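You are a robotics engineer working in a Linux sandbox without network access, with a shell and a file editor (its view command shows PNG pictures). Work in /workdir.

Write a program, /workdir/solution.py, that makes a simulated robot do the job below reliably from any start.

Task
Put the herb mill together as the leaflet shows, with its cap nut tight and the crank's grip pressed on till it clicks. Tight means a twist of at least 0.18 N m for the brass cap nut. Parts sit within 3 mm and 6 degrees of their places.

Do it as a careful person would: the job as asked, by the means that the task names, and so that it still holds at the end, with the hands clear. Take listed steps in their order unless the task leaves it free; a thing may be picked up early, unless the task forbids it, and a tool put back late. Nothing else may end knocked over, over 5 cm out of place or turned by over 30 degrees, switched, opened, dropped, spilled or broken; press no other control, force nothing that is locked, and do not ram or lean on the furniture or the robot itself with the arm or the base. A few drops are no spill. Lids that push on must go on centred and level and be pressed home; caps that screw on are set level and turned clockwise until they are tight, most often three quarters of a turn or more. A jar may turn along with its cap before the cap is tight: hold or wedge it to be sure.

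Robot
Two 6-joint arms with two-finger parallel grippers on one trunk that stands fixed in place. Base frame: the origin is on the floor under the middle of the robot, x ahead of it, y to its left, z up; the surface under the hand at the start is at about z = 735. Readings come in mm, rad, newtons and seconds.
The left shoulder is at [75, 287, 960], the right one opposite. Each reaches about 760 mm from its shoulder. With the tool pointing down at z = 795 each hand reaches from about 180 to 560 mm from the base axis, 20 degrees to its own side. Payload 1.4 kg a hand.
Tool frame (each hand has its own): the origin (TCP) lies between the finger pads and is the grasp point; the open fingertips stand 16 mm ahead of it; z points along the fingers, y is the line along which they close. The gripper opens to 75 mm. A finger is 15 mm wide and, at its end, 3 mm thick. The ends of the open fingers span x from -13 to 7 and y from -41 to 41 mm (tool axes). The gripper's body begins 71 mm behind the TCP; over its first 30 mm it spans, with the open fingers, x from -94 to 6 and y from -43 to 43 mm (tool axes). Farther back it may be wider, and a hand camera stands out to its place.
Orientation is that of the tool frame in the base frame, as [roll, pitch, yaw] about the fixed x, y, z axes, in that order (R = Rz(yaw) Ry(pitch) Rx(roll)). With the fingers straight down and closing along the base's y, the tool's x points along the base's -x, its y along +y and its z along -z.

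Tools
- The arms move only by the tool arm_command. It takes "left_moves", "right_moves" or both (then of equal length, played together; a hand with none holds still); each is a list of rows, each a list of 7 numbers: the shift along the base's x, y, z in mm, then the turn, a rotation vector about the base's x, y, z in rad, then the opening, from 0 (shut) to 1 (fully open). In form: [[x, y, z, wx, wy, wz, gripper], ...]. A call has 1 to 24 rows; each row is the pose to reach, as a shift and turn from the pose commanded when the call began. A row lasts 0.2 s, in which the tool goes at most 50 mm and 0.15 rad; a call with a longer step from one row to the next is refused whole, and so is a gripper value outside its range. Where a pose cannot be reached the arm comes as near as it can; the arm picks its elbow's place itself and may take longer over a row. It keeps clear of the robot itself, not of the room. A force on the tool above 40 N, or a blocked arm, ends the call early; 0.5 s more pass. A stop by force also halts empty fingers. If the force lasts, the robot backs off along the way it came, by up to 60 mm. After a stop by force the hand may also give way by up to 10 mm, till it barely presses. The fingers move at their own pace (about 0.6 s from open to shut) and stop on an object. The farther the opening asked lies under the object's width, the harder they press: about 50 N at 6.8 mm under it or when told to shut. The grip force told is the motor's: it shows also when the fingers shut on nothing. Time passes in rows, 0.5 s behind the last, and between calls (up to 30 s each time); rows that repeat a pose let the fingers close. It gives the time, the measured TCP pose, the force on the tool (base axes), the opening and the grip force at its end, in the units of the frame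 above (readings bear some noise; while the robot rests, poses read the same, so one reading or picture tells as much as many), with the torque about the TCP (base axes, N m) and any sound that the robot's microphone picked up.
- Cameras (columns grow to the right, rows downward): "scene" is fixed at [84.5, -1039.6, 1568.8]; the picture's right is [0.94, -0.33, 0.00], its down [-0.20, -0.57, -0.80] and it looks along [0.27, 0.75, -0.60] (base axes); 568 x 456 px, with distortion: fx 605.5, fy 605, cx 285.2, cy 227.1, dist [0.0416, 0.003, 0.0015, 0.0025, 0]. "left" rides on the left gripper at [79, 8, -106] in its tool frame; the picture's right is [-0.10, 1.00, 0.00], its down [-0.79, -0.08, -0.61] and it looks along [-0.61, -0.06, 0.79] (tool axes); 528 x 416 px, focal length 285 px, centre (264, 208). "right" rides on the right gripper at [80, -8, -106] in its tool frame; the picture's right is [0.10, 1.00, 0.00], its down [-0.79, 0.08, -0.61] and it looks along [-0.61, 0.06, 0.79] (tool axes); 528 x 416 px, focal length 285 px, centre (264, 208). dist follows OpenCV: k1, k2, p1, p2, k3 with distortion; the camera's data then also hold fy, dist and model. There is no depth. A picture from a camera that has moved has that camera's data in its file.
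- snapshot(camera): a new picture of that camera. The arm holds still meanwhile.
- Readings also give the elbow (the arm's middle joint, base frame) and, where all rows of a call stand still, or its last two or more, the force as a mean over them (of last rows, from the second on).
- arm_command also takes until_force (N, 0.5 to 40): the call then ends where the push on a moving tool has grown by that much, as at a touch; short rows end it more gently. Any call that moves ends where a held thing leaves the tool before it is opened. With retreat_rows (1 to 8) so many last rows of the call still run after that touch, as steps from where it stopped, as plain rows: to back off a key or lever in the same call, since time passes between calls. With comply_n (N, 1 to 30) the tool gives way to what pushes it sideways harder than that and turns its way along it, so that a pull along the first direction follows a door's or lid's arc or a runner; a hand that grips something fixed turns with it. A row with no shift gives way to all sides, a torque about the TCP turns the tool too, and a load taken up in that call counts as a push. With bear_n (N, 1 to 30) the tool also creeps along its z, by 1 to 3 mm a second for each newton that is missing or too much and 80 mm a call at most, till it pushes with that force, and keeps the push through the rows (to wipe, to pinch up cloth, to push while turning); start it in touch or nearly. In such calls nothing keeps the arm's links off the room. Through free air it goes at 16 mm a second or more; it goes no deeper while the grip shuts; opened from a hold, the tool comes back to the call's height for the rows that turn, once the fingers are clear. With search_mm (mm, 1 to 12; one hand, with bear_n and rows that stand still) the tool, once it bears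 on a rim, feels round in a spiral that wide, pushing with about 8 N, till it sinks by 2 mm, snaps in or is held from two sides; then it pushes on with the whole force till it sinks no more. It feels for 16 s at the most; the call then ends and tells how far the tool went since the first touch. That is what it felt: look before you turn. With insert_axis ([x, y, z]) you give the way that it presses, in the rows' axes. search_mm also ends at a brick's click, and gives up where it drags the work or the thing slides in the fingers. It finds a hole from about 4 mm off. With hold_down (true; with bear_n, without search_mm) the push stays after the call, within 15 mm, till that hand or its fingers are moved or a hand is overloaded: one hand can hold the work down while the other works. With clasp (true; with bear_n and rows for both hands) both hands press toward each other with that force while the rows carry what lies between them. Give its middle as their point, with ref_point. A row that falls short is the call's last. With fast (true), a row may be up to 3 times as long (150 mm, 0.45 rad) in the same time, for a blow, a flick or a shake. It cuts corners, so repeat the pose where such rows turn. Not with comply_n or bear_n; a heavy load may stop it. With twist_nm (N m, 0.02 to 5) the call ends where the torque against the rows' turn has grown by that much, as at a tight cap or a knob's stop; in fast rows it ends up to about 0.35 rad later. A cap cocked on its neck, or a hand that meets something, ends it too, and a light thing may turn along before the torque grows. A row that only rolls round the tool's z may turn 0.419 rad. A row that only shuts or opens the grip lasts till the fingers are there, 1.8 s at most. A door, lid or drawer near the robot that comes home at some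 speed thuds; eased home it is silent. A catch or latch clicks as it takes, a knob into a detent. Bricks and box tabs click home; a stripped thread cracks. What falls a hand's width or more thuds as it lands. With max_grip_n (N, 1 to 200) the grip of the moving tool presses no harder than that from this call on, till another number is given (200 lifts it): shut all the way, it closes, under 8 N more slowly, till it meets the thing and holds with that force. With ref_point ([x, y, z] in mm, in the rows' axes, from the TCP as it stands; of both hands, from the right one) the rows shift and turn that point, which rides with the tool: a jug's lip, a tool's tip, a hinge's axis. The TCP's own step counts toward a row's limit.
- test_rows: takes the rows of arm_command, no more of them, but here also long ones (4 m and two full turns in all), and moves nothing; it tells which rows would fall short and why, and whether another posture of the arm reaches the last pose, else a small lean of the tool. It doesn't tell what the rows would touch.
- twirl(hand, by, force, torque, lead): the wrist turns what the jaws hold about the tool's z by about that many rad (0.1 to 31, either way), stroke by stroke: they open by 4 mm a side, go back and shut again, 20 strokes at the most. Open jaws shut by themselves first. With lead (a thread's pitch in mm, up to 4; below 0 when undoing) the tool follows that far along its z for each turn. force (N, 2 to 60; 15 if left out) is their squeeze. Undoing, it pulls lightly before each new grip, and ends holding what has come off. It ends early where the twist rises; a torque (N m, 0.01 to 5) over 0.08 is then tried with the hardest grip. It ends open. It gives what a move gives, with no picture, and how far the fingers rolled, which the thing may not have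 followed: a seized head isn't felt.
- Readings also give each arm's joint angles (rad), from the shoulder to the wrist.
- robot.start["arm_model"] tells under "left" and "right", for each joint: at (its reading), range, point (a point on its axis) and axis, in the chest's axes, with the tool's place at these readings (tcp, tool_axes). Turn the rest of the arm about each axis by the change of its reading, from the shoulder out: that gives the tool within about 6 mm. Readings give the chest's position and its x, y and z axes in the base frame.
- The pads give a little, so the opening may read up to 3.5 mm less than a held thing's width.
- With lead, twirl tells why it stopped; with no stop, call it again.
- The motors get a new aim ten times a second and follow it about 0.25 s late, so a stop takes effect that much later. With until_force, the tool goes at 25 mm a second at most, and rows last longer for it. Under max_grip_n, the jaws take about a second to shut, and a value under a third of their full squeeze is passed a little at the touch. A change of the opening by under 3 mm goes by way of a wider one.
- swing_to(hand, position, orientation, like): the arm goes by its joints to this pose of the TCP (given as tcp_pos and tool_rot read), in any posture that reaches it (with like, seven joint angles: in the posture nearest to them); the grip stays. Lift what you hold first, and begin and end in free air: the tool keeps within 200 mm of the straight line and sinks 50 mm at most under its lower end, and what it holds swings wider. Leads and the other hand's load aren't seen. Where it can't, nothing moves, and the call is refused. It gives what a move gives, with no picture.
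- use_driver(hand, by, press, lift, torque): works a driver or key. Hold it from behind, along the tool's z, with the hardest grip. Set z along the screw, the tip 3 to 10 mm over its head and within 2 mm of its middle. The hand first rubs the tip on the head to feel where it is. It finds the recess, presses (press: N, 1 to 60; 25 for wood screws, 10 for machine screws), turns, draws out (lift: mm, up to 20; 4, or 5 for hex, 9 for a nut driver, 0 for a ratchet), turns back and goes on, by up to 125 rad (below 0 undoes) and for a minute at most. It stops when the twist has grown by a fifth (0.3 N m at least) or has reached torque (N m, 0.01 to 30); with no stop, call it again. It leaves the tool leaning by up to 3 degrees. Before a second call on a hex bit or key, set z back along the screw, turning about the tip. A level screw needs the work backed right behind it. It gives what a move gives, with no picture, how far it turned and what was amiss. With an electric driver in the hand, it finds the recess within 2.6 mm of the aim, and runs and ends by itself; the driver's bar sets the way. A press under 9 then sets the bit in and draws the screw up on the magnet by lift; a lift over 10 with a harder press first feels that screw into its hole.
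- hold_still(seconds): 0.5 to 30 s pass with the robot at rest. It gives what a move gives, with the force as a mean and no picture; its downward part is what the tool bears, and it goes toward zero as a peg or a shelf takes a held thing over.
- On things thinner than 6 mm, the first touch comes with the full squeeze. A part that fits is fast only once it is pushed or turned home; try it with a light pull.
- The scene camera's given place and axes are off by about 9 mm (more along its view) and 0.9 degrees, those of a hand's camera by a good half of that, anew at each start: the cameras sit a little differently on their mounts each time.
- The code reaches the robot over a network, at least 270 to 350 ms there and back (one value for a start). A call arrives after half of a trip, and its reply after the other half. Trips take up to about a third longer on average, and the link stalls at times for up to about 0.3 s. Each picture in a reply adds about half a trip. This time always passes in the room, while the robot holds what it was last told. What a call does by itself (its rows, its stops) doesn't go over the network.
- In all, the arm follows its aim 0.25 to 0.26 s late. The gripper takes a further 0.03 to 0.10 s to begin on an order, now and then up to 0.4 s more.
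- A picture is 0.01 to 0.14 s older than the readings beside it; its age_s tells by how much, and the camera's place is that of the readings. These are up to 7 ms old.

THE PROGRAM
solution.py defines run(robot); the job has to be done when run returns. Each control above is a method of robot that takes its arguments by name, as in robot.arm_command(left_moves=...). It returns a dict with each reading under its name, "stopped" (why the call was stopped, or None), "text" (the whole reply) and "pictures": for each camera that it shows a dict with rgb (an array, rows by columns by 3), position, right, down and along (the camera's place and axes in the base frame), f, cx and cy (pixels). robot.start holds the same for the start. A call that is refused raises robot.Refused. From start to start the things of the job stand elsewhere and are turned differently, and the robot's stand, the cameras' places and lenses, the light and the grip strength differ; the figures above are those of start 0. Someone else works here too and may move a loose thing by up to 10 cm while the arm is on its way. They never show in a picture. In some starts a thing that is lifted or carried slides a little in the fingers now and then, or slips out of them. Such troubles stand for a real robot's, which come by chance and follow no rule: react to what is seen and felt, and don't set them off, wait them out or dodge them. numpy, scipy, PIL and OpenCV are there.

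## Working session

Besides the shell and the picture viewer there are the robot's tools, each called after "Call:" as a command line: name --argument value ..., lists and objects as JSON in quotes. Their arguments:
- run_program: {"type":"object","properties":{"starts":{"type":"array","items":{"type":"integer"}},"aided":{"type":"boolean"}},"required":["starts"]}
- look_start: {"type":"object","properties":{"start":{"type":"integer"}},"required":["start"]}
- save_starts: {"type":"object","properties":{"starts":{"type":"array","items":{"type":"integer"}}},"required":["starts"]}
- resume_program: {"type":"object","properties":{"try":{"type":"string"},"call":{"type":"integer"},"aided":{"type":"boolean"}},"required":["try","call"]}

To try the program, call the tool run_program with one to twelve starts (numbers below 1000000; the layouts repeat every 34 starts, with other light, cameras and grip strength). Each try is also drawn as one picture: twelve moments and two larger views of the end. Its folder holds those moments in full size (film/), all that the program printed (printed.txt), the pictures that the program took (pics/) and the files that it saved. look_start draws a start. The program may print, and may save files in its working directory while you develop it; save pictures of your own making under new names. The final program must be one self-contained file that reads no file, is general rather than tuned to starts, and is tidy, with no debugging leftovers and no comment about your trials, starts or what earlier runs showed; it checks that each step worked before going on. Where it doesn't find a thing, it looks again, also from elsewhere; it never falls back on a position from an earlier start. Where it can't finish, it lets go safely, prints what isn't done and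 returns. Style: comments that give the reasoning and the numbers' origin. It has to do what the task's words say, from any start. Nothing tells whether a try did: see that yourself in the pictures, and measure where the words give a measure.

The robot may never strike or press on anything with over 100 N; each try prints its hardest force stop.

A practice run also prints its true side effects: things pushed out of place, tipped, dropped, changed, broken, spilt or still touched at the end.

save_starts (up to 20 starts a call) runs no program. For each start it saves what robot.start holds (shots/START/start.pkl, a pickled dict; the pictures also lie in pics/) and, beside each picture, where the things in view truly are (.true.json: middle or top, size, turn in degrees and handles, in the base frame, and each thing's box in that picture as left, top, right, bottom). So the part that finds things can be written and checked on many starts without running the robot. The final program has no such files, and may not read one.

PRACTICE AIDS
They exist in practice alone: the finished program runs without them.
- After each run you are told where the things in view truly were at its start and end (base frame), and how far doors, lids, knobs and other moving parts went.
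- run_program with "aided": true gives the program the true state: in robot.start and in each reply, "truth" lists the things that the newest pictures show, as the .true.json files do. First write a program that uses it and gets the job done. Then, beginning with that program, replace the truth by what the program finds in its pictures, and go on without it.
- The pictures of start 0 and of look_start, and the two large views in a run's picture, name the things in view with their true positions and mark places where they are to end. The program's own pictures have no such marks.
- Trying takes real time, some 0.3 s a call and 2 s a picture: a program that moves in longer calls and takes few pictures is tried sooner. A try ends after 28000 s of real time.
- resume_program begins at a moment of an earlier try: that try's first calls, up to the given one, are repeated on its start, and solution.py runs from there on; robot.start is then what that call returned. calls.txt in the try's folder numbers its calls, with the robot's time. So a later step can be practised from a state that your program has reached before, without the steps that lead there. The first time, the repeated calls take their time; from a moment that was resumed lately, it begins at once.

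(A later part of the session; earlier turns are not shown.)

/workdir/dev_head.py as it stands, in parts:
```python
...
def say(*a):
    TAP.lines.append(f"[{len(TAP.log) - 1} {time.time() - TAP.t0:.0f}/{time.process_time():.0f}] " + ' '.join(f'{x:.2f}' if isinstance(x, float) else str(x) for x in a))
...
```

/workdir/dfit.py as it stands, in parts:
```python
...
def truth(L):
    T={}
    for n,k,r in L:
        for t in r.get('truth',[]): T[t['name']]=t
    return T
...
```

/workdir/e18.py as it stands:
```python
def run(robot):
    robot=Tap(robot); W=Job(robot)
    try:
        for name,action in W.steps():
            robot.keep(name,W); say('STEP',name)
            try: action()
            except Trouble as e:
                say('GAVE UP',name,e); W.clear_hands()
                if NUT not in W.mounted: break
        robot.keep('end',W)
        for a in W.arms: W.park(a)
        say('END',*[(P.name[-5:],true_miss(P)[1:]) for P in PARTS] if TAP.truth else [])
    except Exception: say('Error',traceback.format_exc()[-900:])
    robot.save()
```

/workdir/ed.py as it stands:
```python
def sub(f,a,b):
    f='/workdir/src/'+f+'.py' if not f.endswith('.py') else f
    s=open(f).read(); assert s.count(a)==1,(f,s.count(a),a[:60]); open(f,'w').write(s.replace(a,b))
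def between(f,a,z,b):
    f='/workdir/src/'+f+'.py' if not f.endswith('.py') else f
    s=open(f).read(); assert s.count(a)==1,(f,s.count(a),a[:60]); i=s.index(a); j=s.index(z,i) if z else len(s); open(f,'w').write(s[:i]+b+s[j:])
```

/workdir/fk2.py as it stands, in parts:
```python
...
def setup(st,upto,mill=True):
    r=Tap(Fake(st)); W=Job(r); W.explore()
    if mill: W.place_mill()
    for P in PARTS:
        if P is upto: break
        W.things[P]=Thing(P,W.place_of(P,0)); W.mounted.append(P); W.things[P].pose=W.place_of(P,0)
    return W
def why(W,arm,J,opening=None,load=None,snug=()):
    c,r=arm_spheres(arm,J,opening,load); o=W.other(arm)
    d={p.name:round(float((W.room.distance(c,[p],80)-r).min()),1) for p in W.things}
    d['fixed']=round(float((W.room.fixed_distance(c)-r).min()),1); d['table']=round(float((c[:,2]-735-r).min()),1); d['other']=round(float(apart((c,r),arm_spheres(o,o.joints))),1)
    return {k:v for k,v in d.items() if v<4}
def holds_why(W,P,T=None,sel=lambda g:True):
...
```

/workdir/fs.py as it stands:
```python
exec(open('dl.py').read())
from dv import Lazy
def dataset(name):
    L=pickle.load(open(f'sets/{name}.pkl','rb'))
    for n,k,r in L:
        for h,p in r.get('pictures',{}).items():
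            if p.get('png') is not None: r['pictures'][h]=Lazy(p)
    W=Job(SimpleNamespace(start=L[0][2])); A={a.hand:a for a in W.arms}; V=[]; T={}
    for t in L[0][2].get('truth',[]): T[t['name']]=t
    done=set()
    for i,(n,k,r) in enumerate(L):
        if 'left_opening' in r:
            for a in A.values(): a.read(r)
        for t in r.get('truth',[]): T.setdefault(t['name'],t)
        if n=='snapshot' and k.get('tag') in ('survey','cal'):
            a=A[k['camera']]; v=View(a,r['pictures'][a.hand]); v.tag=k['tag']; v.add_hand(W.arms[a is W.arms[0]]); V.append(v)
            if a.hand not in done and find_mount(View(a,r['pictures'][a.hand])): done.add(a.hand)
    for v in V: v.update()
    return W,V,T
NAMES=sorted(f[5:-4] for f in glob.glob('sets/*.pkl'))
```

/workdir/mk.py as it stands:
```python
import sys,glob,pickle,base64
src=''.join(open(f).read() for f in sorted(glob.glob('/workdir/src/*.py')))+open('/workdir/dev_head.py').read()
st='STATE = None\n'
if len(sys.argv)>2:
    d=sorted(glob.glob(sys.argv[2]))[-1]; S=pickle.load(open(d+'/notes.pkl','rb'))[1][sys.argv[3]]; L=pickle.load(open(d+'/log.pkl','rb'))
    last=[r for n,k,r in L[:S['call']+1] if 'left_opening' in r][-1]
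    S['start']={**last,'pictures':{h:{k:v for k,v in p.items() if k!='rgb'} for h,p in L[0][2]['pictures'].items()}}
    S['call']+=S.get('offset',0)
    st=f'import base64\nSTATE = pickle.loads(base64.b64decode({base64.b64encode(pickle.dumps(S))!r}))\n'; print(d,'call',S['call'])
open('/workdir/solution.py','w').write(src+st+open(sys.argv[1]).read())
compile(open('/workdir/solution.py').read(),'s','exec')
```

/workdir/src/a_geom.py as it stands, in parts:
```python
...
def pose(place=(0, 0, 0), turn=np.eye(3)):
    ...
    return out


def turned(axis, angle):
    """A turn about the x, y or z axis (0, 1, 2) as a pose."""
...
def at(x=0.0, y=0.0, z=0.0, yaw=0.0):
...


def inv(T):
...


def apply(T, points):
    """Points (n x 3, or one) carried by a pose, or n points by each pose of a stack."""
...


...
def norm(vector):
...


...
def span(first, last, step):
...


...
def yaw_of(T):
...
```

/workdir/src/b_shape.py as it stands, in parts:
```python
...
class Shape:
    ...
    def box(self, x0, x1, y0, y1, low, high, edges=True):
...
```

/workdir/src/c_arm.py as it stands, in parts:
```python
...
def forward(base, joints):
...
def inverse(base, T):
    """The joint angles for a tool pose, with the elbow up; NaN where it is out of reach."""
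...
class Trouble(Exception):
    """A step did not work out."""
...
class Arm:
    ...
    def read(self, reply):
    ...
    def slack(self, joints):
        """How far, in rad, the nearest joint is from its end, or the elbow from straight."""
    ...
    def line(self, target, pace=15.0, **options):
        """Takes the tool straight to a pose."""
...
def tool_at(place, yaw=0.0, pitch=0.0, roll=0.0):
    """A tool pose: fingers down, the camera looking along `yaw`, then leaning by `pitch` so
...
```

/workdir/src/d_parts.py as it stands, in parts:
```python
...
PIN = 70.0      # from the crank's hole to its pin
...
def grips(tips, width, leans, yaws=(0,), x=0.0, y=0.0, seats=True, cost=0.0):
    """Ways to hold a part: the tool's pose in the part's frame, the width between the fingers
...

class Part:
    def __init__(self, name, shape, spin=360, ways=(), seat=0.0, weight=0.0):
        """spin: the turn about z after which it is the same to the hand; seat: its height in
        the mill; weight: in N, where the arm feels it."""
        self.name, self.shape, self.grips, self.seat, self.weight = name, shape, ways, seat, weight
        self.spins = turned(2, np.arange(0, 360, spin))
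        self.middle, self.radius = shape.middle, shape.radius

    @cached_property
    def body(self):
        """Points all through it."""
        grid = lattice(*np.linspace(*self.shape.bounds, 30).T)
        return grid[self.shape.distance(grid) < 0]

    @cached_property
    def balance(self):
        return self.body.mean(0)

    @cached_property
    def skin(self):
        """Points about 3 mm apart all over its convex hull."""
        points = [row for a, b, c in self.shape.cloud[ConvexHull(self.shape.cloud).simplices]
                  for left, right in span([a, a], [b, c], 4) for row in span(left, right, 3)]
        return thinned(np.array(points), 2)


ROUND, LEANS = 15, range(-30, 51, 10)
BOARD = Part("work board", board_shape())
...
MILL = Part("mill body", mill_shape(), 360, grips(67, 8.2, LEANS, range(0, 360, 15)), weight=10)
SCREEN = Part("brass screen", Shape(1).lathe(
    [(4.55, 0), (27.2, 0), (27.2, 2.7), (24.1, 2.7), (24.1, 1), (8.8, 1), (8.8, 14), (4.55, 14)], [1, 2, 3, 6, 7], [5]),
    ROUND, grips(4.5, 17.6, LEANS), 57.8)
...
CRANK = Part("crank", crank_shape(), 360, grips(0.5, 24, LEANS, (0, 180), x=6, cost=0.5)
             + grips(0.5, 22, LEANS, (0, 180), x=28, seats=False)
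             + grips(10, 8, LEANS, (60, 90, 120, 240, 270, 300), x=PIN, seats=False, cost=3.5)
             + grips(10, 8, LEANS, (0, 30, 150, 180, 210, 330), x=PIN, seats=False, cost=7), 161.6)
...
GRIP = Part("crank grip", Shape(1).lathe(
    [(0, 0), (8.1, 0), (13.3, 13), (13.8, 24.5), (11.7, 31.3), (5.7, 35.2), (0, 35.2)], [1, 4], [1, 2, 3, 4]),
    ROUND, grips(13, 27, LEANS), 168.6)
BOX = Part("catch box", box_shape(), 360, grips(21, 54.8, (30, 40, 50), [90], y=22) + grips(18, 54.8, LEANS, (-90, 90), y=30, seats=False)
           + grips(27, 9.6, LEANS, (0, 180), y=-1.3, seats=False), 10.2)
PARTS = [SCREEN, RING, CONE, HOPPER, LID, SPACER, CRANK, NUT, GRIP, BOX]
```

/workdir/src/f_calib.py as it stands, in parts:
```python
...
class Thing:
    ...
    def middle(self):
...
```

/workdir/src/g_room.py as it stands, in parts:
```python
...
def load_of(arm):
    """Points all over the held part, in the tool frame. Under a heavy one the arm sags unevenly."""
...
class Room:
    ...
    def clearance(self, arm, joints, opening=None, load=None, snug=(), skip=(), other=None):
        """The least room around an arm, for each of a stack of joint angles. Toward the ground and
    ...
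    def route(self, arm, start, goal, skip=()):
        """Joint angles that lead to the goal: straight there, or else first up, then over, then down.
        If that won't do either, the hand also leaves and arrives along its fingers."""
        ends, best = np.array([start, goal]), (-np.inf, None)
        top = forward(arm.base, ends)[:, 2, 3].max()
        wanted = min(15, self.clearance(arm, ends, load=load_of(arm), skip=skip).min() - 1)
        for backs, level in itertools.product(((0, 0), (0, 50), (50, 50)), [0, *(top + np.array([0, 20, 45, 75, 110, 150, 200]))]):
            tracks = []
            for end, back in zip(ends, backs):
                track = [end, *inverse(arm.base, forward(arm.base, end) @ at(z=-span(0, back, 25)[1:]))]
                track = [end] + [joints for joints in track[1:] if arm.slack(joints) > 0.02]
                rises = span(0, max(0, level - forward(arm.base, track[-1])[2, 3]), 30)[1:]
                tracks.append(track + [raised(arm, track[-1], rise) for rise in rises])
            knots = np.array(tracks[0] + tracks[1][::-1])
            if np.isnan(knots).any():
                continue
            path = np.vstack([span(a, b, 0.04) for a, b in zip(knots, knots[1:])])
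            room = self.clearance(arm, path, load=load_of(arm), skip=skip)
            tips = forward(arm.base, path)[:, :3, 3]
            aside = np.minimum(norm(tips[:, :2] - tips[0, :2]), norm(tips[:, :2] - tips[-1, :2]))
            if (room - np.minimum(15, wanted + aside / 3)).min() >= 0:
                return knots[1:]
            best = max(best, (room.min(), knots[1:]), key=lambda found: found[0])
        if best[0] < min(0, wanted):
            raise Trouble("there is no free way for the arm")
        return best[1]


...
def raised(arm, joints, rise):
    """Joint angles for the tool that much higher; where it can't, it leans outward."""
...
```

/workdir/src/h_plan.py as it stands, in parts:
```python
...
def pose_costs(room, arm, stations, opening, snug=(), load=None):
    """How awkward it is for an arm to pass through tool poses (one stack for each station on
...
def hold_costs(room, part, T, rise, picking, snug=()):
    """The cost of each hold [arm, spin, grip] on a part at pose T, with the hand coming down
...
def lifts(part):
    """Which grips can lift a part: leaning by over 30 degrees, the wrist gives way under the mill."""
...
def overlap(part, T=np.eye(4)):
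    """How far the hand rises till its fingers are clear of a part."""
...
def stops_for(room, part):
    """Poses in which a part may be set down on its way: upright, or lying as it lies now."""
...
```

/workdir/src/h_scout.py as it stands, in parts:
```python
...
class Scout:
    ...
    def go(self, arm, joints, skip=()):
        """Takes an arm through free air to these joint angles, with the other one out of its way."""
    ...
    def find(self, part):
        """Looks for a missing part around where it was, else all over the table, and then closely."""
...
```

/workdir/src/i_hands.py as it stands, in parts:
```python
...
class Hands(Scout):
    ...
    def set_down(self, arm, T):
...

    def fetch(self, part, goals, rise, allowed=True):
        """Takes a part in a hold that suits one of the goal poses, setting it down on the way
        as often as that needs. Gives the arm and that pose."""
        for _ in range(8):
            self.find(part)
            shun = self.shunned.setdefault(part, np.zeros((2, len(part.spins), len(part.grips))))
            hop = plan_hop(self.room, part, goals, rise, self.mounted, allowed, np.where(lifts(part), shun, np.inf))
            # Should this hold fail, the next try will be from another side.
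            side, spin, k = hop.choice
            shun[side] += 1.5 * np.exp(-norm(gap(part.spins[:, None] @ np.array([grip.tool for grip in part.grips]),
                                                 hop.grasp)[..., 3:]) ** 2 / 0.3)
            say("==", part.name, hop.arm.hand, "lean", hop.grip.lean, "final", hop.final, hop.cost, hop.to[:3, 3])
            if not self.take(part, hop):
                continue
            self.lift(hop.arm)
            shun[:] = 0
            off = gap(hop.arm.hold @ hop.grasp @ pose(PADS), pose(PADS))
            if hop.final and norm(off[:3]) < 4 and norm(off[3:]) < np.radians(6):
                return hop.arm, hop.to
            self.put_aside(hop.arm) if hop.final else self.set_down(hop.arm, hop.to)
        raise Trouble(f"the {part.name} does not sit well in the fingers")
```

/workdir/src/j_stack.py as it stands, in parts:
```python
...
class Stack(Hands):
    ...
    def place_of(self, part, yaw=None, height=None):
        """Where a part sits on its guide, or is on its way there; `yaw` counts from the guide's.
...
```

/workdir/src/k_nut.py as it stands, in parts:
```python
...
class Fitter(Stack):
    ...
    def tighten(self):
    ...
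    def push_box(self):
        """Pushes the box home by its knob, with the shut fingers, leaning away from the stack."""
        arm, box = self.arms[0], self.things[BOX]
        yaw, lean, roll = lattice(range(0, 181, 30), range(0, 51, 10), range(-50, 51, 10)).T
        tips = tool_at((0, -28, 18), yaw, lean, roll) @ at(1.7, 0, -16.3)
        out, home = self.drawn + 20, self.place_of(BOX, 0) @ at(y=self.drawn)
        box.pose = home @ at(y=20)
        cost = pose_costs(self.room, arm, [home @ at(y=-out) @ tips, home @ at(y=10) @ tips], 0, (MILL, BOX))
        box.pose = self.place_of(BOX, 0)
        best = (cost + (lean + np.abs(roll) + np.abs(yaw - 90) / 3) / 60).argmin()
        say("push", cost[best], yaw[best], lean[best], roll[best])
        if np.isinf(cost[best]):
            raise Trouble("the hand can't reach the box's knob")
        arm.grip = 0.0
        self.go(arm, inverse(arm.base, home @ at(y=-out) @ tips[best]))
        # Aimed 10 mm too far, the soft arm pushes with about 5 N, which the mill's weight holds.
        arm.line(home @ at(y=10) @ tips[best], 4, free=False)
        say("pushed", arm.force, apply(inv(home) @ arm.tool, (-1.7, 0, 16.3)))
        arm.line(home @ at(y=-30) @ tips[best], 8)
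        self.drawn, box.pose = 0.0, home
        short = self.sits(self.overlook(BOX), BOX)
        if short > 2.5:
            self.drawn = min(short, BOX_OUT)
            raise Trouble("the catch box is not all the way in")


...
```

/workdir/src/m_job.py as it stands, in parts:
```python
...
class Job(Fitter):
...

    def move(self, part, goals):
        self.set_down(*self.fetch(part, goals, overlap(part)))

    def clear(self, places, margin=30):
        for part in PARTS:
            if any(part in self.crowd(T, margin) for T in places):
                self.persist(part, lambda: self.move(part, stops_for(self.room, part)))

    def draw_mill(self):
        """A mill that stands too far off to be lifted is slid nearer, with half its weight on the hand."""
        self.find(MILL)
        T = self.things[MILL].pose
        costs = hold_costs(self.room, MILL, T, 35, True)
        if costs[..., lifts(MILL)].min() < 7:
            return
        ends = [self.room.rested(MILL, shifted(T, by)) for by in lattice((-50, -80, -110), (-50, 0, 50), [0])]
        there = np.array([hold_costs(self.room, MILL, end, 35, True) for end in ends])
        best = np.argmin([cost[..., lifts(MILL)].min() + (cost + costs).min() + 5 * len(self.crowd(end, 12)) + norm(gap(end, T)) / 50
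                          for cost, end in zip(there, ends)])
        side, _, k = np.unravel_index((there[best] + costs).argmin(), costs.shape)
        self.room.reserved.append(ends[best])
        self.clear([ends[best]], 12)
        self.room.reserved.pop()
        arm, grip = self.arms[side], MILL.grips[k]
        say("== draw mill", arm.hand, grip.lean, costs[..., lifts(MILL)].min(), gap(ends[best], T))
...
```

```bash
cd /workdir; export OPENBLAS_NUM_THREADS=1; python3 - <<'E'
from ed import *
between('g_room','        top = forward(arm.base, ends)','            knots = np.array(tracks','''        low, high = sorted(forward(arm.base, ends)[:, 2, 3])
        wanted = min(15, self.clearance(arm, ends, load=load_of(arm), skip=skip).min() - 1)
        for back, level in itertools.product((0, 30), [0, min(low + 35, high), *(high + np.array([0, 20, 45, 75, 110, 150, 200]))]):
            tracks = []
            for end in ends:
                behind = inverse(arm.base, forward(arm.base, end) @ at(z=-back))
                track = [end, behind] if back and arm.slack(behind) > 0.02 else [end]
                rises = span(0, max(0, level - forward(arm.base, track[-1])[2, 3]), 30)[1:]
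                tracks.append(track + [raised(arm, track[-1], rise) for rise in rises])
''')
sub('d_parts','''             + grips(10, 8, LEANS, (60, 90, 120, 240, 270, 300), x=PIN''','''             + grips(10, 8, range(-50, 51, 10), (60, 90, 120, 240, 270, 300), x=PIN''')
sub('d_parts','''           + grips(27, 9.6, LEANS, (0, 180), y=-1.3, seats=False), 10.2)''','''           + grips(27, 9.6, LEANS, (0, 180), y=-1.3, seats=False, cost=1) + knob_grips(), 10.2)''')
sub('d_parts','''class Part:''','''def knob_grips():
    """Only by its round knob can a hand take the box while leaning across it, as a far reach may need."""
    found = []
    for roll in (-50, -40, -30, 30, 40, 50):
        for grip in grips(-5, 16, (0, 20, 40), [90], y=-22, seats=False, cost=6):
            grip.tool = at(z=20) @ turned(1, roll) @ grip.tool
            found.append(grip)
    return found


class Part:''')
E
python3 mk.py e18.py
cat > d1.py <<'E'
exec(open('/workdir/fk2.py').read())
np.set_printoptions(precision=2)
for st in (18,4):
    W=setup(st,GRIP)
    try: W.tighten(); print('ok')
    except Trouble as e: print(e)
for st,P in ((0,CRANK),(14,BOX)):
    W=setup(st,P); T=W.things[P].pose
    c=hold_costs(W.room,P,T,overlap(P,T),True,W.mounted); print([(int(s),int(k),P.grips[k].lean,P.grips[k].width,round(float(c[s,0,k]),1)) for s,_,k in zip(*np.nonzero(np.isfinite(c)))])
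holds_why(W,P,sel=lambda g:g.width==16)
E
python3 d1.py | cut -c1-220 | head -30
```

```text
ok
ok
[(0, 70, -40, 8, 8.9), (0, 80, -50, 8, 6.0), (0, 81, -40, 8, 6.7), (1, 69, -50, 8, 6.0), (1, 70, -40, 8, 6.7), (1, 80, -50, 8, 8.5), (1, 81, -40, 8, 6.9)]
[(0, 53, 40, 16, 8.4), (0, 56, 40, 16, 8.0)]
left 53 40 16 slack [0.27 0.47 0.68] [-0.51  1.29  0.82  0.27  0.42  1.11] [{'catch box': 3.4}, {}, {}]
left 55 20 16 slack [0.25 0.49 0.71] [-0.64  1.31  0.8   0.28 -0.05  1.11] [{'catch box': -2.7}, {}, {}]
left 56 40 16 slack [0.57 0.76 0.87] [-0.54  1.2   1.12 -0.07  0.34  1.16] [{}, {}, {}]
right 48 0 16 slack [0.06 0.1  0.09] [0.37 1.31 0.61 0.91 0.14 1.95] [{'catch box': -4.6}, {}, {}]
right 51 0 16 slack [0.12 0.1  0.09] [0.42 0.87 1.29 0.52 0.22 1.97] [{'catch box': -4.6}, {}, {}]
right 52 20 16 slack [-0.06 -0.08 -0.14] [0.57 1.21 0.62 1.1  0.58 2.2 ] [{'catch box': -2.7}, {}, {}]
right 54 0 16 slack [0.14 0.12 0.1 ] [0.45 0.77 1.61 0.14 0.31 1.96] [{'catch box': -4.6}, {}, {}]
right 55 20 16 slack [-0.05 -0.08 -0.15] [0.61 0.99 1.15 0.65 0.69 2.21] [{'catch box': -2.7}, {}, {}]
```

```bash
cd /workdir; export OPENBLAS_NUM_THREADS=1; python3 - <<'E'
from ed import *
between('d_parts','def knob_grips','class Part:','')
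sub('d_parts','''           + grips(27, 9.6, LEANS, (0, 180), y=-1.3, seats=False, cost=1) + knob_grips(), 10.2)''','''           + grips(27, 9.6, range(-30, 31, 10), (0, 180), y=-1.3, seats=False)
           + [grip for yaw, x in ((0, 9), (180, -9)) for grip in grips(27, 9.6, (40, 50, 60), [yaw], x, -1.3, False)], 10.2)''')
E
python3 mk.py e18.py
(Q=1 python3 fake.py 14 0 4 18 19 24 > /tmp/f1.txt 2>&1 &) ; Q=1 python3 fake.py 27 31 2 25 30 13 > /tmp/f2.txt 2>&1; sleep 30; cat /tmp/f1.txt /tmp/f2.txt | cut -c1-130 | uniq -f2 | head -50
```

```text
## 27 calls 713 robot s 1185 cpu 39

## 31 calls 137 robot s 204 cpu 18
[64 9/49] TROUBLE no hand can take the brass screen from where it lies to where it belongs
[132 18/58] GAVE UP putting the brass screen in place no hand can take the brass screen from where it lies to where it belongs
## 2 calls 701 robot s 1180 cpu 26

## 25 calls 701 robot s 1179 cpu 38

## 30 calls 727 robot s 1196 cpu 37
[22 5/127] == draw mill left 40 inf [-47.   50.1   0.4   0.   -0.1  -0. ]
[696 36/158] TROUBLE the hand can't reach the box's knob
[720 38/160] GAVE UP pushing the catch box home the hand can't reach the box's knob
## 13 calls 717 robot s 1189 cpu 37
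[23 3/164] == draw mill right 40 inf [-47.9   0.    1.2  -0.   -0.1  -0. ]
```

```bash
cd /workdir; export OPENBLAS_NUM_THREADS=1; cat /tmp/f1.txt | cut -c1-130 | uniq -f2; cat > d1.py <<'E'
exec(open('/workdir/fk2.py').read())
np.set_printoptions(precision=2)
W=setup(31,SCREEN); print(TAP.truth[SCREEN.name],W.things[MILL].pose[:3,3],{p.name:t.middle.round().tolist() for p,t in W.things.items()})
P=SCREEN;T=W.things[P].pose
c=hold_costs(W.room,P,T,overlap(P,T),True,W.mounted); print(np.isfinite(c).sum((1,2)), c.min())
W=setup(30,None); print(W.things[MILL].pose[:3,3],yaw_of(W.things[MILL].pose),W.things[BOARD].pose[:3,3])
arm=W.arms[0]; home=W.place_of(BOX,0)@at(y=W.drawn); W.things[BOX].pose=home@at(y=20)
for y,l,r in ((90,20,0),(90,0,0),(60,20,20),(120,20,-20),(150,20,-20)):
    t=tool_at((0,-28,18),y,l,r)@at(1.7,0,-16.3); J=inverse(arm.base,np.array([home@at(y=-80)@t,home@at(y=10)@t])); print(y,l,r,arm.slack(J),J[0],[why(W,arm,j,0) for j in J])
E
python3 d1.py | cut -c1-600 | head -30
```

```text
## 14 calls 690 robot s 1145 cpu 35

## 0 calls 721 robot s 1219 cpu 48
[690 46/81] TROUBLE the hand can't reach the box's knob
[714 48/83] GAVE UP pushing the catch box home the hand can't reach the box's knob
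## 4 calls 689 robot s 1137 cpu 34

## 18 calls 694 robot s 1160 cpu 55

## 19 calls 653 robot s 1080 cpu 38

## 24 calls 702 robot s 1172 cpu 40
[4 2/212] == draw mill left 40 inf [-47.6  49.9   2.5  -0.   -0.1   0. ]
{'name': 'brass screen', 'centre': [646.0, 53.0, 742.0], 'size': [55.0, 55.0, 14.0], 'yaw': -177.0, 'tilt': 0, 'foot_top_z': [735.0, 749.0], 'box': [332, 193, 349, 205]} [370.03 129.98 744.  ] {'work board': [445.0, -98.0, 746.0], 'leaflet': [805.0, -98.0, 868.0], 'brass screen': [646.0, 53.0, 742.0], 'ring burr': [340.0, -48.0, 759.0], 'cone burr': [512.0, 276.0, 800.0], 'red hopper': [532.0, 52.0, 770.0], 'hopper lid': [475.0, -347.0, 756.0], 'white spacer': [661.0, 116.0, 742.0], 'crank': [632.0, -309.0, 752.0], 'brass cap nut': [440.0, -455.0, 754.0], 'crank grip': [391.0, -98.0, 762.0], '
[0 0] inf
[390.01 120.02 744.  ] -119.99740017752535 [418.  -8. 735.]
90 20 0 [0.02 0.38] [-0.48 -0.03  2.73  0.09  0.02  0.04] [{'fixed': -29.2}, {'cone burr': -4.2, 'red hopper': -7.2, 'hopper lid': -9.3, 'white spacer': -5.8, 'crank': -5.3, 'brass cap nut': 0.9, 'catch box': 3.8, 'mill body': 1.5}]
90 0 0 [0.38 0.79] [-0.49  0.27  2.37  0.5  -0.    0.03] [{'cone burr': 1.3, 'crank': -6.6, 'brass cap nut': 0.3}, {'ring burr': -5.2, 'cone burr': -32.6, 'red hopper': -14.2, 'hopper lid': -34.5, 'white spacer': -37.6, 'crank': -38.6, 'brass cap nut': -39.8, 'catch box': -0.2, 'mill body': -5.0}]
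60 20 20 [-0.13  0.22] [-0.73 -0.09  2.88 -0.1  -0.2   0.43] [{'fixed': -28.5}, {'red hopper': -6.5, 'hopper lid': -4.4, 'crank': 1.8}]
120 20 -20 [-0.1   0.23] [-0.22 -0.06  2.85 -0.08  0.24 -0.33] [{'fixed': -30.0}, {'red hopper': -6.5, 'hopper lid': -4.4}]
150 20 -20 [-0.2   0.14] [-0.38 -0.17  2.95 -0.12 -0.07 -0.95] [{'fixed': -30.0}, {'hopper lid': 2.5}]
```

```bash
cd /workdir; export OPENBLAS_NUM_THREADS=1; python3 - <<'E'
from ed import *
between('k_nut','        box.pose = home @ at(y=20)','        self.drawn, box.pose = 0.0, home','''        box.pose = home @ at(y=20)
        costs = [pose_costs(self.room, arm, [home @ at(y=y) @ tips], 0, (MILL, BOX)) + (lean + np.abs(roll) + np.abs(yaw - 90) / 3) / 120
                 for y in (-out, 10)]
        box.pose = self.place_of(BOX, 0)
        # If no one lean suits both ends of the way, the hand leans over as it pushes.
        cost = costs[0][:, None] + costs[1] + cdist(*[np.c_[yaw, lean, roll]] * 2) / 12
        first, last = np.unravel_index(cost.argmin(), cost.shape)
        say("push", cost.min(), [(int(yaw[k]), int(lean[k]), int(roll[k])) for k in (first, last)])
        if np.isinf(cost.min()):
            raise Trouble("the hand can't reach the box's knob")
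        arm.grip = 0.0
        self.go(arm, inverse(arm.base, home @ at(y=-out) @ tips[first]))
        # Aimed 10 mm too far, the soft arm pushes with about 5 N, which the mill's weight holds.
        arm.line(home @ at(y=10) @ tips[last], 4, free=False)
        say("pushed", arm.force, apply(inv(home) @ arm.tool, (-1.7, 0, 16.3)))
        arm.line(home @ at(y=-20) @ tips[last], 8)
''')
sub('i_hands','''    def fetch(self, part, goals, rise, allowed=True):''','''    def move(self, part, goals):
        self.set_down(*self.fetch(part, goals, overlap(part), spare=False))

    def make_room(self, part):
        """Moves the loose neighbour that keeps the hands from a part, if there is one."""
        def best_hold():
            return hold_costs(self.room, part, T, overlap(part, T), True, self.mounted)[..., lifts(part)].min()
        T, middle = self.things[part].pose, self.things[part].middle
        if np.isfinite(best_hold()):
            return
        costs = {}
        for other in PARTS:
            if other not in (part, *self.mounted) and norm(self.things[other].middle - middle) < 220:
                kept = self.things.pop(other)
                costs[other], self.things[other] = best_hold() + norm(kept.middle - middle) / 50, kept
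        if np.isfinite(min(costs.values(), default=np.inf)):
            other = min(costs, key=costs.get)
            say("== make room", other.name)
            self.room.reserved.append(T)
            stops = stops_for(self.room, other)
            self.room.reserved.pop()
            self.move(other, stops)

    def fetch(self, part, goals, rise, allowed=True, spare=True):''')
sub('i_hands','''            self.find(part)
            shun =''','''            self.find(part)
            if spare:
                self.make_room(part)
            shun =''')
sub('m_job','''    def move(self, part, goals):
        self.set_down(*self.fetch(part, goals, overlap(part)))

''','')
E
python3 mk.py e18.py
(Q=1 python3 fake.py 0  > /tmp/f1.txt 2>&1 &) ; Q=1 python3 fake.py 31 > /tmp/f2.txt 2>&1; sleep 20; cat /tmp/f1.txt /tmp/f2.txt | cut -c1-130 | uniq -f2 | head -50; cat t4.py; ls sets
```

```text
## 0 calls 703 robot s 1199 cpu 48

## 31 calls 720 robot s 1188 cpu 33

exec(open('fs.py').read())
import sys
for name in sys.argv[1:] or NAMES:
    W,V,T=dataset(name); V=[v for v in V if v.tag=='survey']
    for a in W.arms: a.wood=wood_of([v for v in V if v.arm is a])
    b=W.things[BOARD]=find_board(W.arms,V); t=time.time()
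    for v in V: v.update()
    for a in W.arms: a.table=table_of([v for v in V if v.arm is a],b)
    lf=W.things[LEAFLET]=find_leaflet(V,b)
    tb=T.get('mill work board'); G=at(*tb['centre'][:2],735,tb['yaw']+90)@inv(b.pose) if tb else np.eye(4); out=[]; tl=T.get('mill leaflet'); out.append(str(tl and ((G@lf.pose)[:2,3]-tl['centre'][:2]).round())+str(tl and round(yaw_of(G@lf.pose)-tl['yaw']-90)))
    for P in COLOURS:
        r,X=search(W.room,V,P,P is CONE)
        if X is None: out.append(f'{P.name[-5:]} NONE'); continue
        W.things[P]=Thing(P,X); tr=T.get(P.name)
        
        s=f'{P.name[-4:]} {r*100:.0f}'
        if tr:
            e=norm(apply(G@X,P.middle)-tr['centre']); ey=wrap(yaw_of(G@X)-tr['yaw'],360/len(P.spins)) if len(P.spins)<3 else 0; et=tilt_of(X)-tr['tilt']
            if e>12 or abs(ey)>8 or abs(et)>8: s+=f' <<{e:.0f},{ey:.0f},{et:.0f}>>'
        else: s+=' ?'
        out.append(s)
    print(name,int(time.time()-t),' '.join(out),flush=True)
010_0.pkl
010_1.pkl
010_10.pkl
010_2.pkl
010_3.pkl
010_4.pkl
010_5.pkl
010_6.pkl
010_7.pkl
010_8.pkl
010_9.pkl
040_11.pkl
040_12.pkl
040_13.pkl
040_15.pkl
040_16.pkl
040_17.pkl
040_19.pkl
040_20.pkl
040_21.pkl
040_22.pkl
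040_5.pkl
040_7.pkl
```

```bash
cd /workdir; export OPENBLAS_NUM_THREADS=1; (python3 t4.py 010_0 010_8 010_3 040_13 > /tmp/f1.txt 2>&1 &); python3 t4.py 040_11 040_19 040_20 040_7 | cut -c1-250; sleep 5; cut -c1-250 /tmp/f1.txt
```

```text
040_11 17 [  8. -15.]5 pper 83 body 93  lid 89  box 68 reen 82 rank 77 burr 53 burr 71  nut 79 acer 86 grip 91
040_19 12 [-7.  7.]0 pper 91 body 90  lid 87  box 72 reen 86 rank 89 burr 65 burr 76  nut 94 acer 78 grip 84
040_20 11 [ 1. -9.]2 pper 68 body 87  lid 101  box 70 reen 61 rank 98 burr 55 burr 74  nut 99 acer 76 grip 84
040_7 10 [-2.  9.]-2 pper 90 body 97  lid 94  box 70 reen 72 rank 83 burr 62 burr 65  nut 79 acer 98 grip 88
010_0 18 [-4.  3.]1 pper 83 body 79  lid 74  box 70 reen 77 rank 74 burr 49 burr 50  nut 73 acer 90 grip 74
010_8 25 [ 5. -7.]-3 pper 55 <<14,0,1>> body 79  lid 91  box 60 reen 54 rank 56 burr 41 burr 41  nut 89 acer 82 grip 78
010_3 11 [ 9. 12.]0 pper 74 body 80  lid 89  box 64 reen 84 rank 93 burr 59 burr 75  nut 50 <<3,0,-10>> acer 76 grip 89
```

Call:
run_program --starts '[13,18,7,3,0,14]' --aided true

```text
start 13: the program ran to its end; ended at 2280 s after 1041 calls; force stops 0; side effects: none; picture: runs/042_start13/film.png
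truly, at the start (base frame, mm): mill body middle [628.0, -119.0, 784.0], turned 28.0 degrees; brass screen middle [464.0, 238.0, 751.0], turned -175.0 degrees; ring burr middle [457.0, 354.0, 759.0], turned 70.0 degrees; cone burr middle [363.0, 344.0, 799.0], turned 106.0 degrees; red hopper middle [619.0, 297.0, 768.0], turned -103.0 degrees; hopper lid middle [362.0, -43.0, 756.0], turned 25.0 degrees; white spacer middle [314.0, 79.0, 751.0], turned 141.0 degrees; crank middle [570.0, -287.0, 757.0], turned -103.0 degrees; catch box middle [378.0, -194.0, 763.0], turned -100.0 degrees; brass cap nut middle [464.0, -67.0, 754.0], turned -70.0 degrees; crank grip middle [650.0, -308.0, 753.0], turned -139.0 degrees; mill work board middle [461.0, -34.0, 745.0], turned -90.0 degrees
truly, at the end (base frame, mm): mill body middle [392.0, 159.0, 786.0], turned -138.0 degrees; ring burr middle [392.0, 159.0, 820.0], turned 41.0 degrees; red hopper middle [391.0, 158.0, 848.0], turned -143.0 degrees; hopper lid middle [391.0, 158.0, 879.0], turned 12.0 degrees; white spacer middle [390.0, 157.0, 899.0], turned 84.0 degrees; crank middle [363.0, 136.0, 919.0], turned -142.0 degrees; catch box middle [377.0, 175.0, 773.0], turned -138.0 degrees; brass cap nut middle [389.0, 156.0, 925.0], turned -97.0 degrees; door lever middle [39.0, 622.0, 1021.0], turned to -0.0 degrees (shut 0.0, open 40.0)
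truly, parts that move: door lever turns from 0 (shut) to 40 (open) degrees: -0 at the start, -0 to -0 on the way, -0 at the end

start 18: the program ran to its end; ended at 510 s after 203 calls; force stops 0; side effects: none; picture: runs/042_start18/film.png
truly, at the start (base frame, mm): mill body middle [474.0, -33.0, 786.0], turned 15.0 degrees; brass screen middle [449.0, 258.0, 751.0], turned -9.0 degrees; ring burr middle [271.0, -169.0, 759.0], turned 31.0 degrees; cone burr middle [575.0, 150.0, 745.0], turned 95.0 degrees; red hopper middle [262.0, 124.0, 769.0], turned -134.0 degrees; hopper lid middle [498.0, -289.0, 756.0], turned -108.0 degrees; white spacer middle [305.0, -70.0, 751.0], turned -49.0 degrees; crank middle [301.0, -456.0, 757.0], turned 123.0 degrees; catch box middle [317.0, -274.0, 763.0], turned -87.0 degrees; brass cap nut middle [520.0, -466.0, 754.0], turned -72.0 degrees; crank grip middle [368.0, -429.0, 762.0], turned -87.0 degrees; mill work board middle [368.0, -122.0, 745.0], turned -87.0 degrees; door lever middle [-61.0, 522.0, 1021.0], turned to -0.0 degrees (shut 0.0, open 40.0)
truly, at the end (base frame, mm): mill body middle [474.0, -33.0, 786.0], turned 15.0 degrees; brass screen middle [325.0, 10.0, 751.0], turned 28.0 degrees; ring burr middle [271.0, -169.0, 759.0], turned 31.0 degrees; cone burr middle [575.0, 150.0, 745.0], turned 95.0 degrees; red hopper middle [262.0, 124.0, 769.0], turned -134.0 degrees; hopper lid middle [498.0, -289.0, 756.0], turned -108.0 degrees; white spacer middle [305.0, -70.0, 751.0], turned -49.0 degrees; crank middle [301.0, -456.0, 757.0], turned 123.0 degrees; catch box middle [317.0, -274.0, 763.0], turned -87.0 degrees; brass cap nut middle [520.0, -466.0, 754.0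], turned -72.0 degrees; crank grip middle [368.0, -429.0, 762.0], turned -87.0 degrees; mill work board middle [368.0, -122.0, 745.0], turned -87.0 degrees
truly, parts that move: door lever turns from 0 (shut) to 40 (open) degrees: -0 at the start, -0 to -0 on the way, -0 at the end

start 7: the program ran to its end; ended at 2900 s after 1256 calls; force stops 0; side effects: none; picture: runs/042_start7/film.png
truly, at the start (base frame, mm): mill body middle [470.0, -112.0, 786.0], turned -151.0 degrees; brass screen middle [430.0, 285.0, 751.0], turned -169.0 degrees; ring burr middle [253.0, 243.0, 759.0], turned -24.0 degrees; cone burr middle [511.0, 163.0, 799.0], turned 139.0 degrees; red hopper middle [387.0, 82.0, 769.0], turned -92.0 degrees; hopper lid middle [394.0, -279.0, 756.0], turned -77.0 degrees; white spacer middle [345.0, 2.0, 751.0], turned -89.0 degrees; crank middle [282.0, -456.0, 757.0], turned -51.0 degrees; catch box middle [222.0, -209.0, 763.0], turned -166.0 degrees; brass cap nut middle [397.0, -447.0, 754.0], turned -153.0 degrees; crank grip middle [276.0, -360.0, 762.0], turned 98.0 degrees; mill work board middle [362.0, -93.0, 745.0], turned -90.0 degrees; mill leaflet middle [734.0, -96.0, 868.0], turned -106.0 degrees
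truly, at the end (base frame, mm): mill body middle [396.0, 121.0, 786.0], turned -119.0 degrees; ring burr middle [397.0, 121.0, 820.0], turned 61.0 degrees; red hopper middle [397.0, 120.0, 848.0], turned 81.0 degrees; hopper lid middle [397.0, 120.0, 879.0], turned -68.0 degrees; white spacer middle [396.0, 119.0, 899.0], turned 136.0 degrees; crank middle [378.0, 91.0, 919.0], turned -123.0 degrees; catch box middle [315.0, 163.0, 772.0], turned -117.0 degrees; brass cap nut middle [396.0, 119.0, 925.0], turned 175.0 degrees; crank grip middle [359.0, 61.0, 931.0], turned -10.0 degrees; mill work board middle [364.0, -91.0, 745.0], turned -90.0 degrees

start 3: the program ran to its end; ended at 1631 s after 744 calls; force stops 0; side effects: none; picture: runs/042_start3/film.png
truly, at the start (base frame, mm): mill body middle [576.0, -154.0, 783.0], turned -11.0 degrees; brass screen middle [313.0, -66.0, 751.0], turned -35.0 degrees; ring burr middle [280.0, -153.0, 759.0], turned 6.0 degrees; cone burr middle [533.0, 23.0, 799.0], turned -3.0 degrees; red hopper middle [376.0, 42.0, 769.0], turned -168.0 degrees; hopper lid middle [468.0, -370.0, 756.0], turned 179.0 degrees; white spacer middle [551.0, 151.0, 751.0], turned -127.0 degrees; crank middle [467.0, -514.0, 757.0], turned 71.0 degrees; catch box middle [289.0, -292.0, 763.0], turned -100.0 degrees; brass cap nut middle [571.0, -294.0, 748.0], turned -54.0 degrees; crank grip middle [597.0, -383.0, 753.0], turned -54.0 degrees; mill work board middle [411.0, -134.0, 745.0], turned -90.0 degrees
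truly, at the end (base frame, mm): mill body middle [370.0, 71.0, 786.0], turned -121.0 degrees; ring burr middle [370.0, 71.0, 820.0], turned -121.0 degrees; cone burr middle [370.0, 71.0, 872.0], turned -118.0 degrees; red hopper middle [370.0, 72.0, 848.0], turned -48.0 degrees; hopper lid middle [370.0, 72.0, 879.0], turned -126.0 degrees; white spacer middle [370.0, 72.0, 899.0], turned 12.0 degrees; crank middle [354.0, 40.0, 914.0], turned -118.0 degrees; catch box middle [289.0, -292.0, 763.0], turned -100.0 degrees; brass cap nut middle [572.0, -295.0, 748.0], turned -52.0 degrees; crank grip middle [597.0, -383.0, 753.0], turned -54.0 degrees; door lever middle [-11.0, 522.0, 1021.0], turned to -0.0 degrees (shut 0.0, open 40.0); mill work board middle [411.0, -134.0, 745.0], turned -90.0 degrees
truly, parts that move: door lever turns from 0 (shut) to 40 (open) degrees: -0 at the start, -0 to -0 on the way, -0 at the end

start 0: the program ran to its end; ended at 2701 s after 1216 calls; force stops 0; side effects: none; picture: runs/042_start0/film.png
truly, at the start (base frame, mm): mill body middle [507.0, -101.0, 785.0], turned -160.0 degrees; brass screen middle [413.0, 41.0, 751.0], turned -24.0 degrees; ring burr middle [534.0, 104.0, 756.0], turned 50.0 degrees; cone burr middle [194.0, 78.0, 790.0], turned 3.0 degrees; red hopper middle [259.0, 294.0, 769.0], turned -44.0 degrees; hopper lid middle [542.0, -257.0, 753.0], turned 173.0 degrees; white spacer middle [331.0, -44.0, 751.0], turned 172.0 degrees; crank middle [206.0, -70.0, 754.0], turned 106.0 degrees; catch box middle [418.0, -307.0, 763.0], turned 161.0 degrees; brass cap nut middle [232.0, -379.0, 754.0], turned -122.0 degrees; crank grip middle [203.0, -295.0, 753.0], turned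 56.0 degrees; mill work board middle [368.0, -54.0, 745.0], turned -90.0 degrees
truly, at the end (base frame, mm): mill body middle [406.0, 135.0, 786.0], turned -120.0 degrees; ring burr middle [405.0, 135.0, 820.0], turned 58.0 degrees; red hopper middle [405.0, 134.0, 848.0], turned 16.0 degrees; hopper lid middle [405.0, 134.0, 879.0], turned 125.0 degrees; crank middle [387.0, 104.0, 919.0], turned -121.0 degrees; catch box middle [386.0, 145.0, 773.0], turned -120.0 degrees; crank grip middle [368.0, 74.0, 930.0], turned -15.0 degrees; mill work board middle [379.0, -65.0, 745.0], turned -90.0 degrees; door lever middle [-61.0, 622.0, 1021.0], turned to -0.0 degrees (shut 0.0, open 40.0)
truly, parts that move: door lever turns from 0 (shut) to 40 (open) degrees: -0 at the start, -0 to -0 on the way, -0 at the end

start 14: the program ran to its end; ended at 3214 s after 1456 calls; force stops 0; side effects: none; picture: runs/042_start14/film.png
truly, at the start (base frame, mm): mill body middle [409.0, 32.0, 786.0], turned 0.0 degrees; brass screen middle [372.0, 223.0, 751.0], turned -30.0 degrees; ring burr middle [477.0, 387.0, 759.0], turned 2.0 degrees; cone burr middle [350.0, 357.0, 799.0], turned 52.0 degrees; red hopper middle [596.0, 46.0, 769.0], turned 156.0 degrees; hopper lid middle [575.0, -273.0, 756.0], turned -153.0 degrees; white spacer middle [514.0, 187.0, 751.0], turned -157.0 degrees; crank middle [461.0, -266.0, 757.0], turned -75.0 degrees; catch box middle [628.0, -112.0, 761.0], turned 178.0 degrees; brass cap nut middle [300.0, -248.0, 747.0], turned 176.0 degrees; crank grip middle [346.0, -234.0, 762.0], turned -178.0 degrees; mill work board middle [461.0, 16.0, 745.0], turned -90.0 degrees
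truly, at the end (base frame, mm): mill body middle [419.0, 107.0, 786.0], turned -134.0 degrees; ring burr middle [419.0, 107.0, 820.0], turned 45.0 degrees; red hopper middle [419.0, 106.0, 848.0], turned 136.0 degrees; hopper lid middle [418.0, 106.0, 879.0], turned -128.0 degrees; white spacer middle [417.0, 105.0, 899.0], turned -19.0 degrees; crank middle [393.0, 82.0, 919.0], turned -137.0 degrees; catch box middle [403.0, 121.0, 773.0], turned -134.0 degrees; brass cap nut middle [417.0, 104.0, 925.0], turned -18.0 degrees; crank grip middle [367.0, 58.0, 930.0], turned 104.0 degrees; door lever middle [39.0, 672.0, 1021.0], turned to -0.0 degrees (shut 0.0, open 40.0)
truly, parts that move: door lever turns from 0 (shut) to 40 (open) degrees: -0 at the start, -0 to -0 on the way, -0 at the end
```

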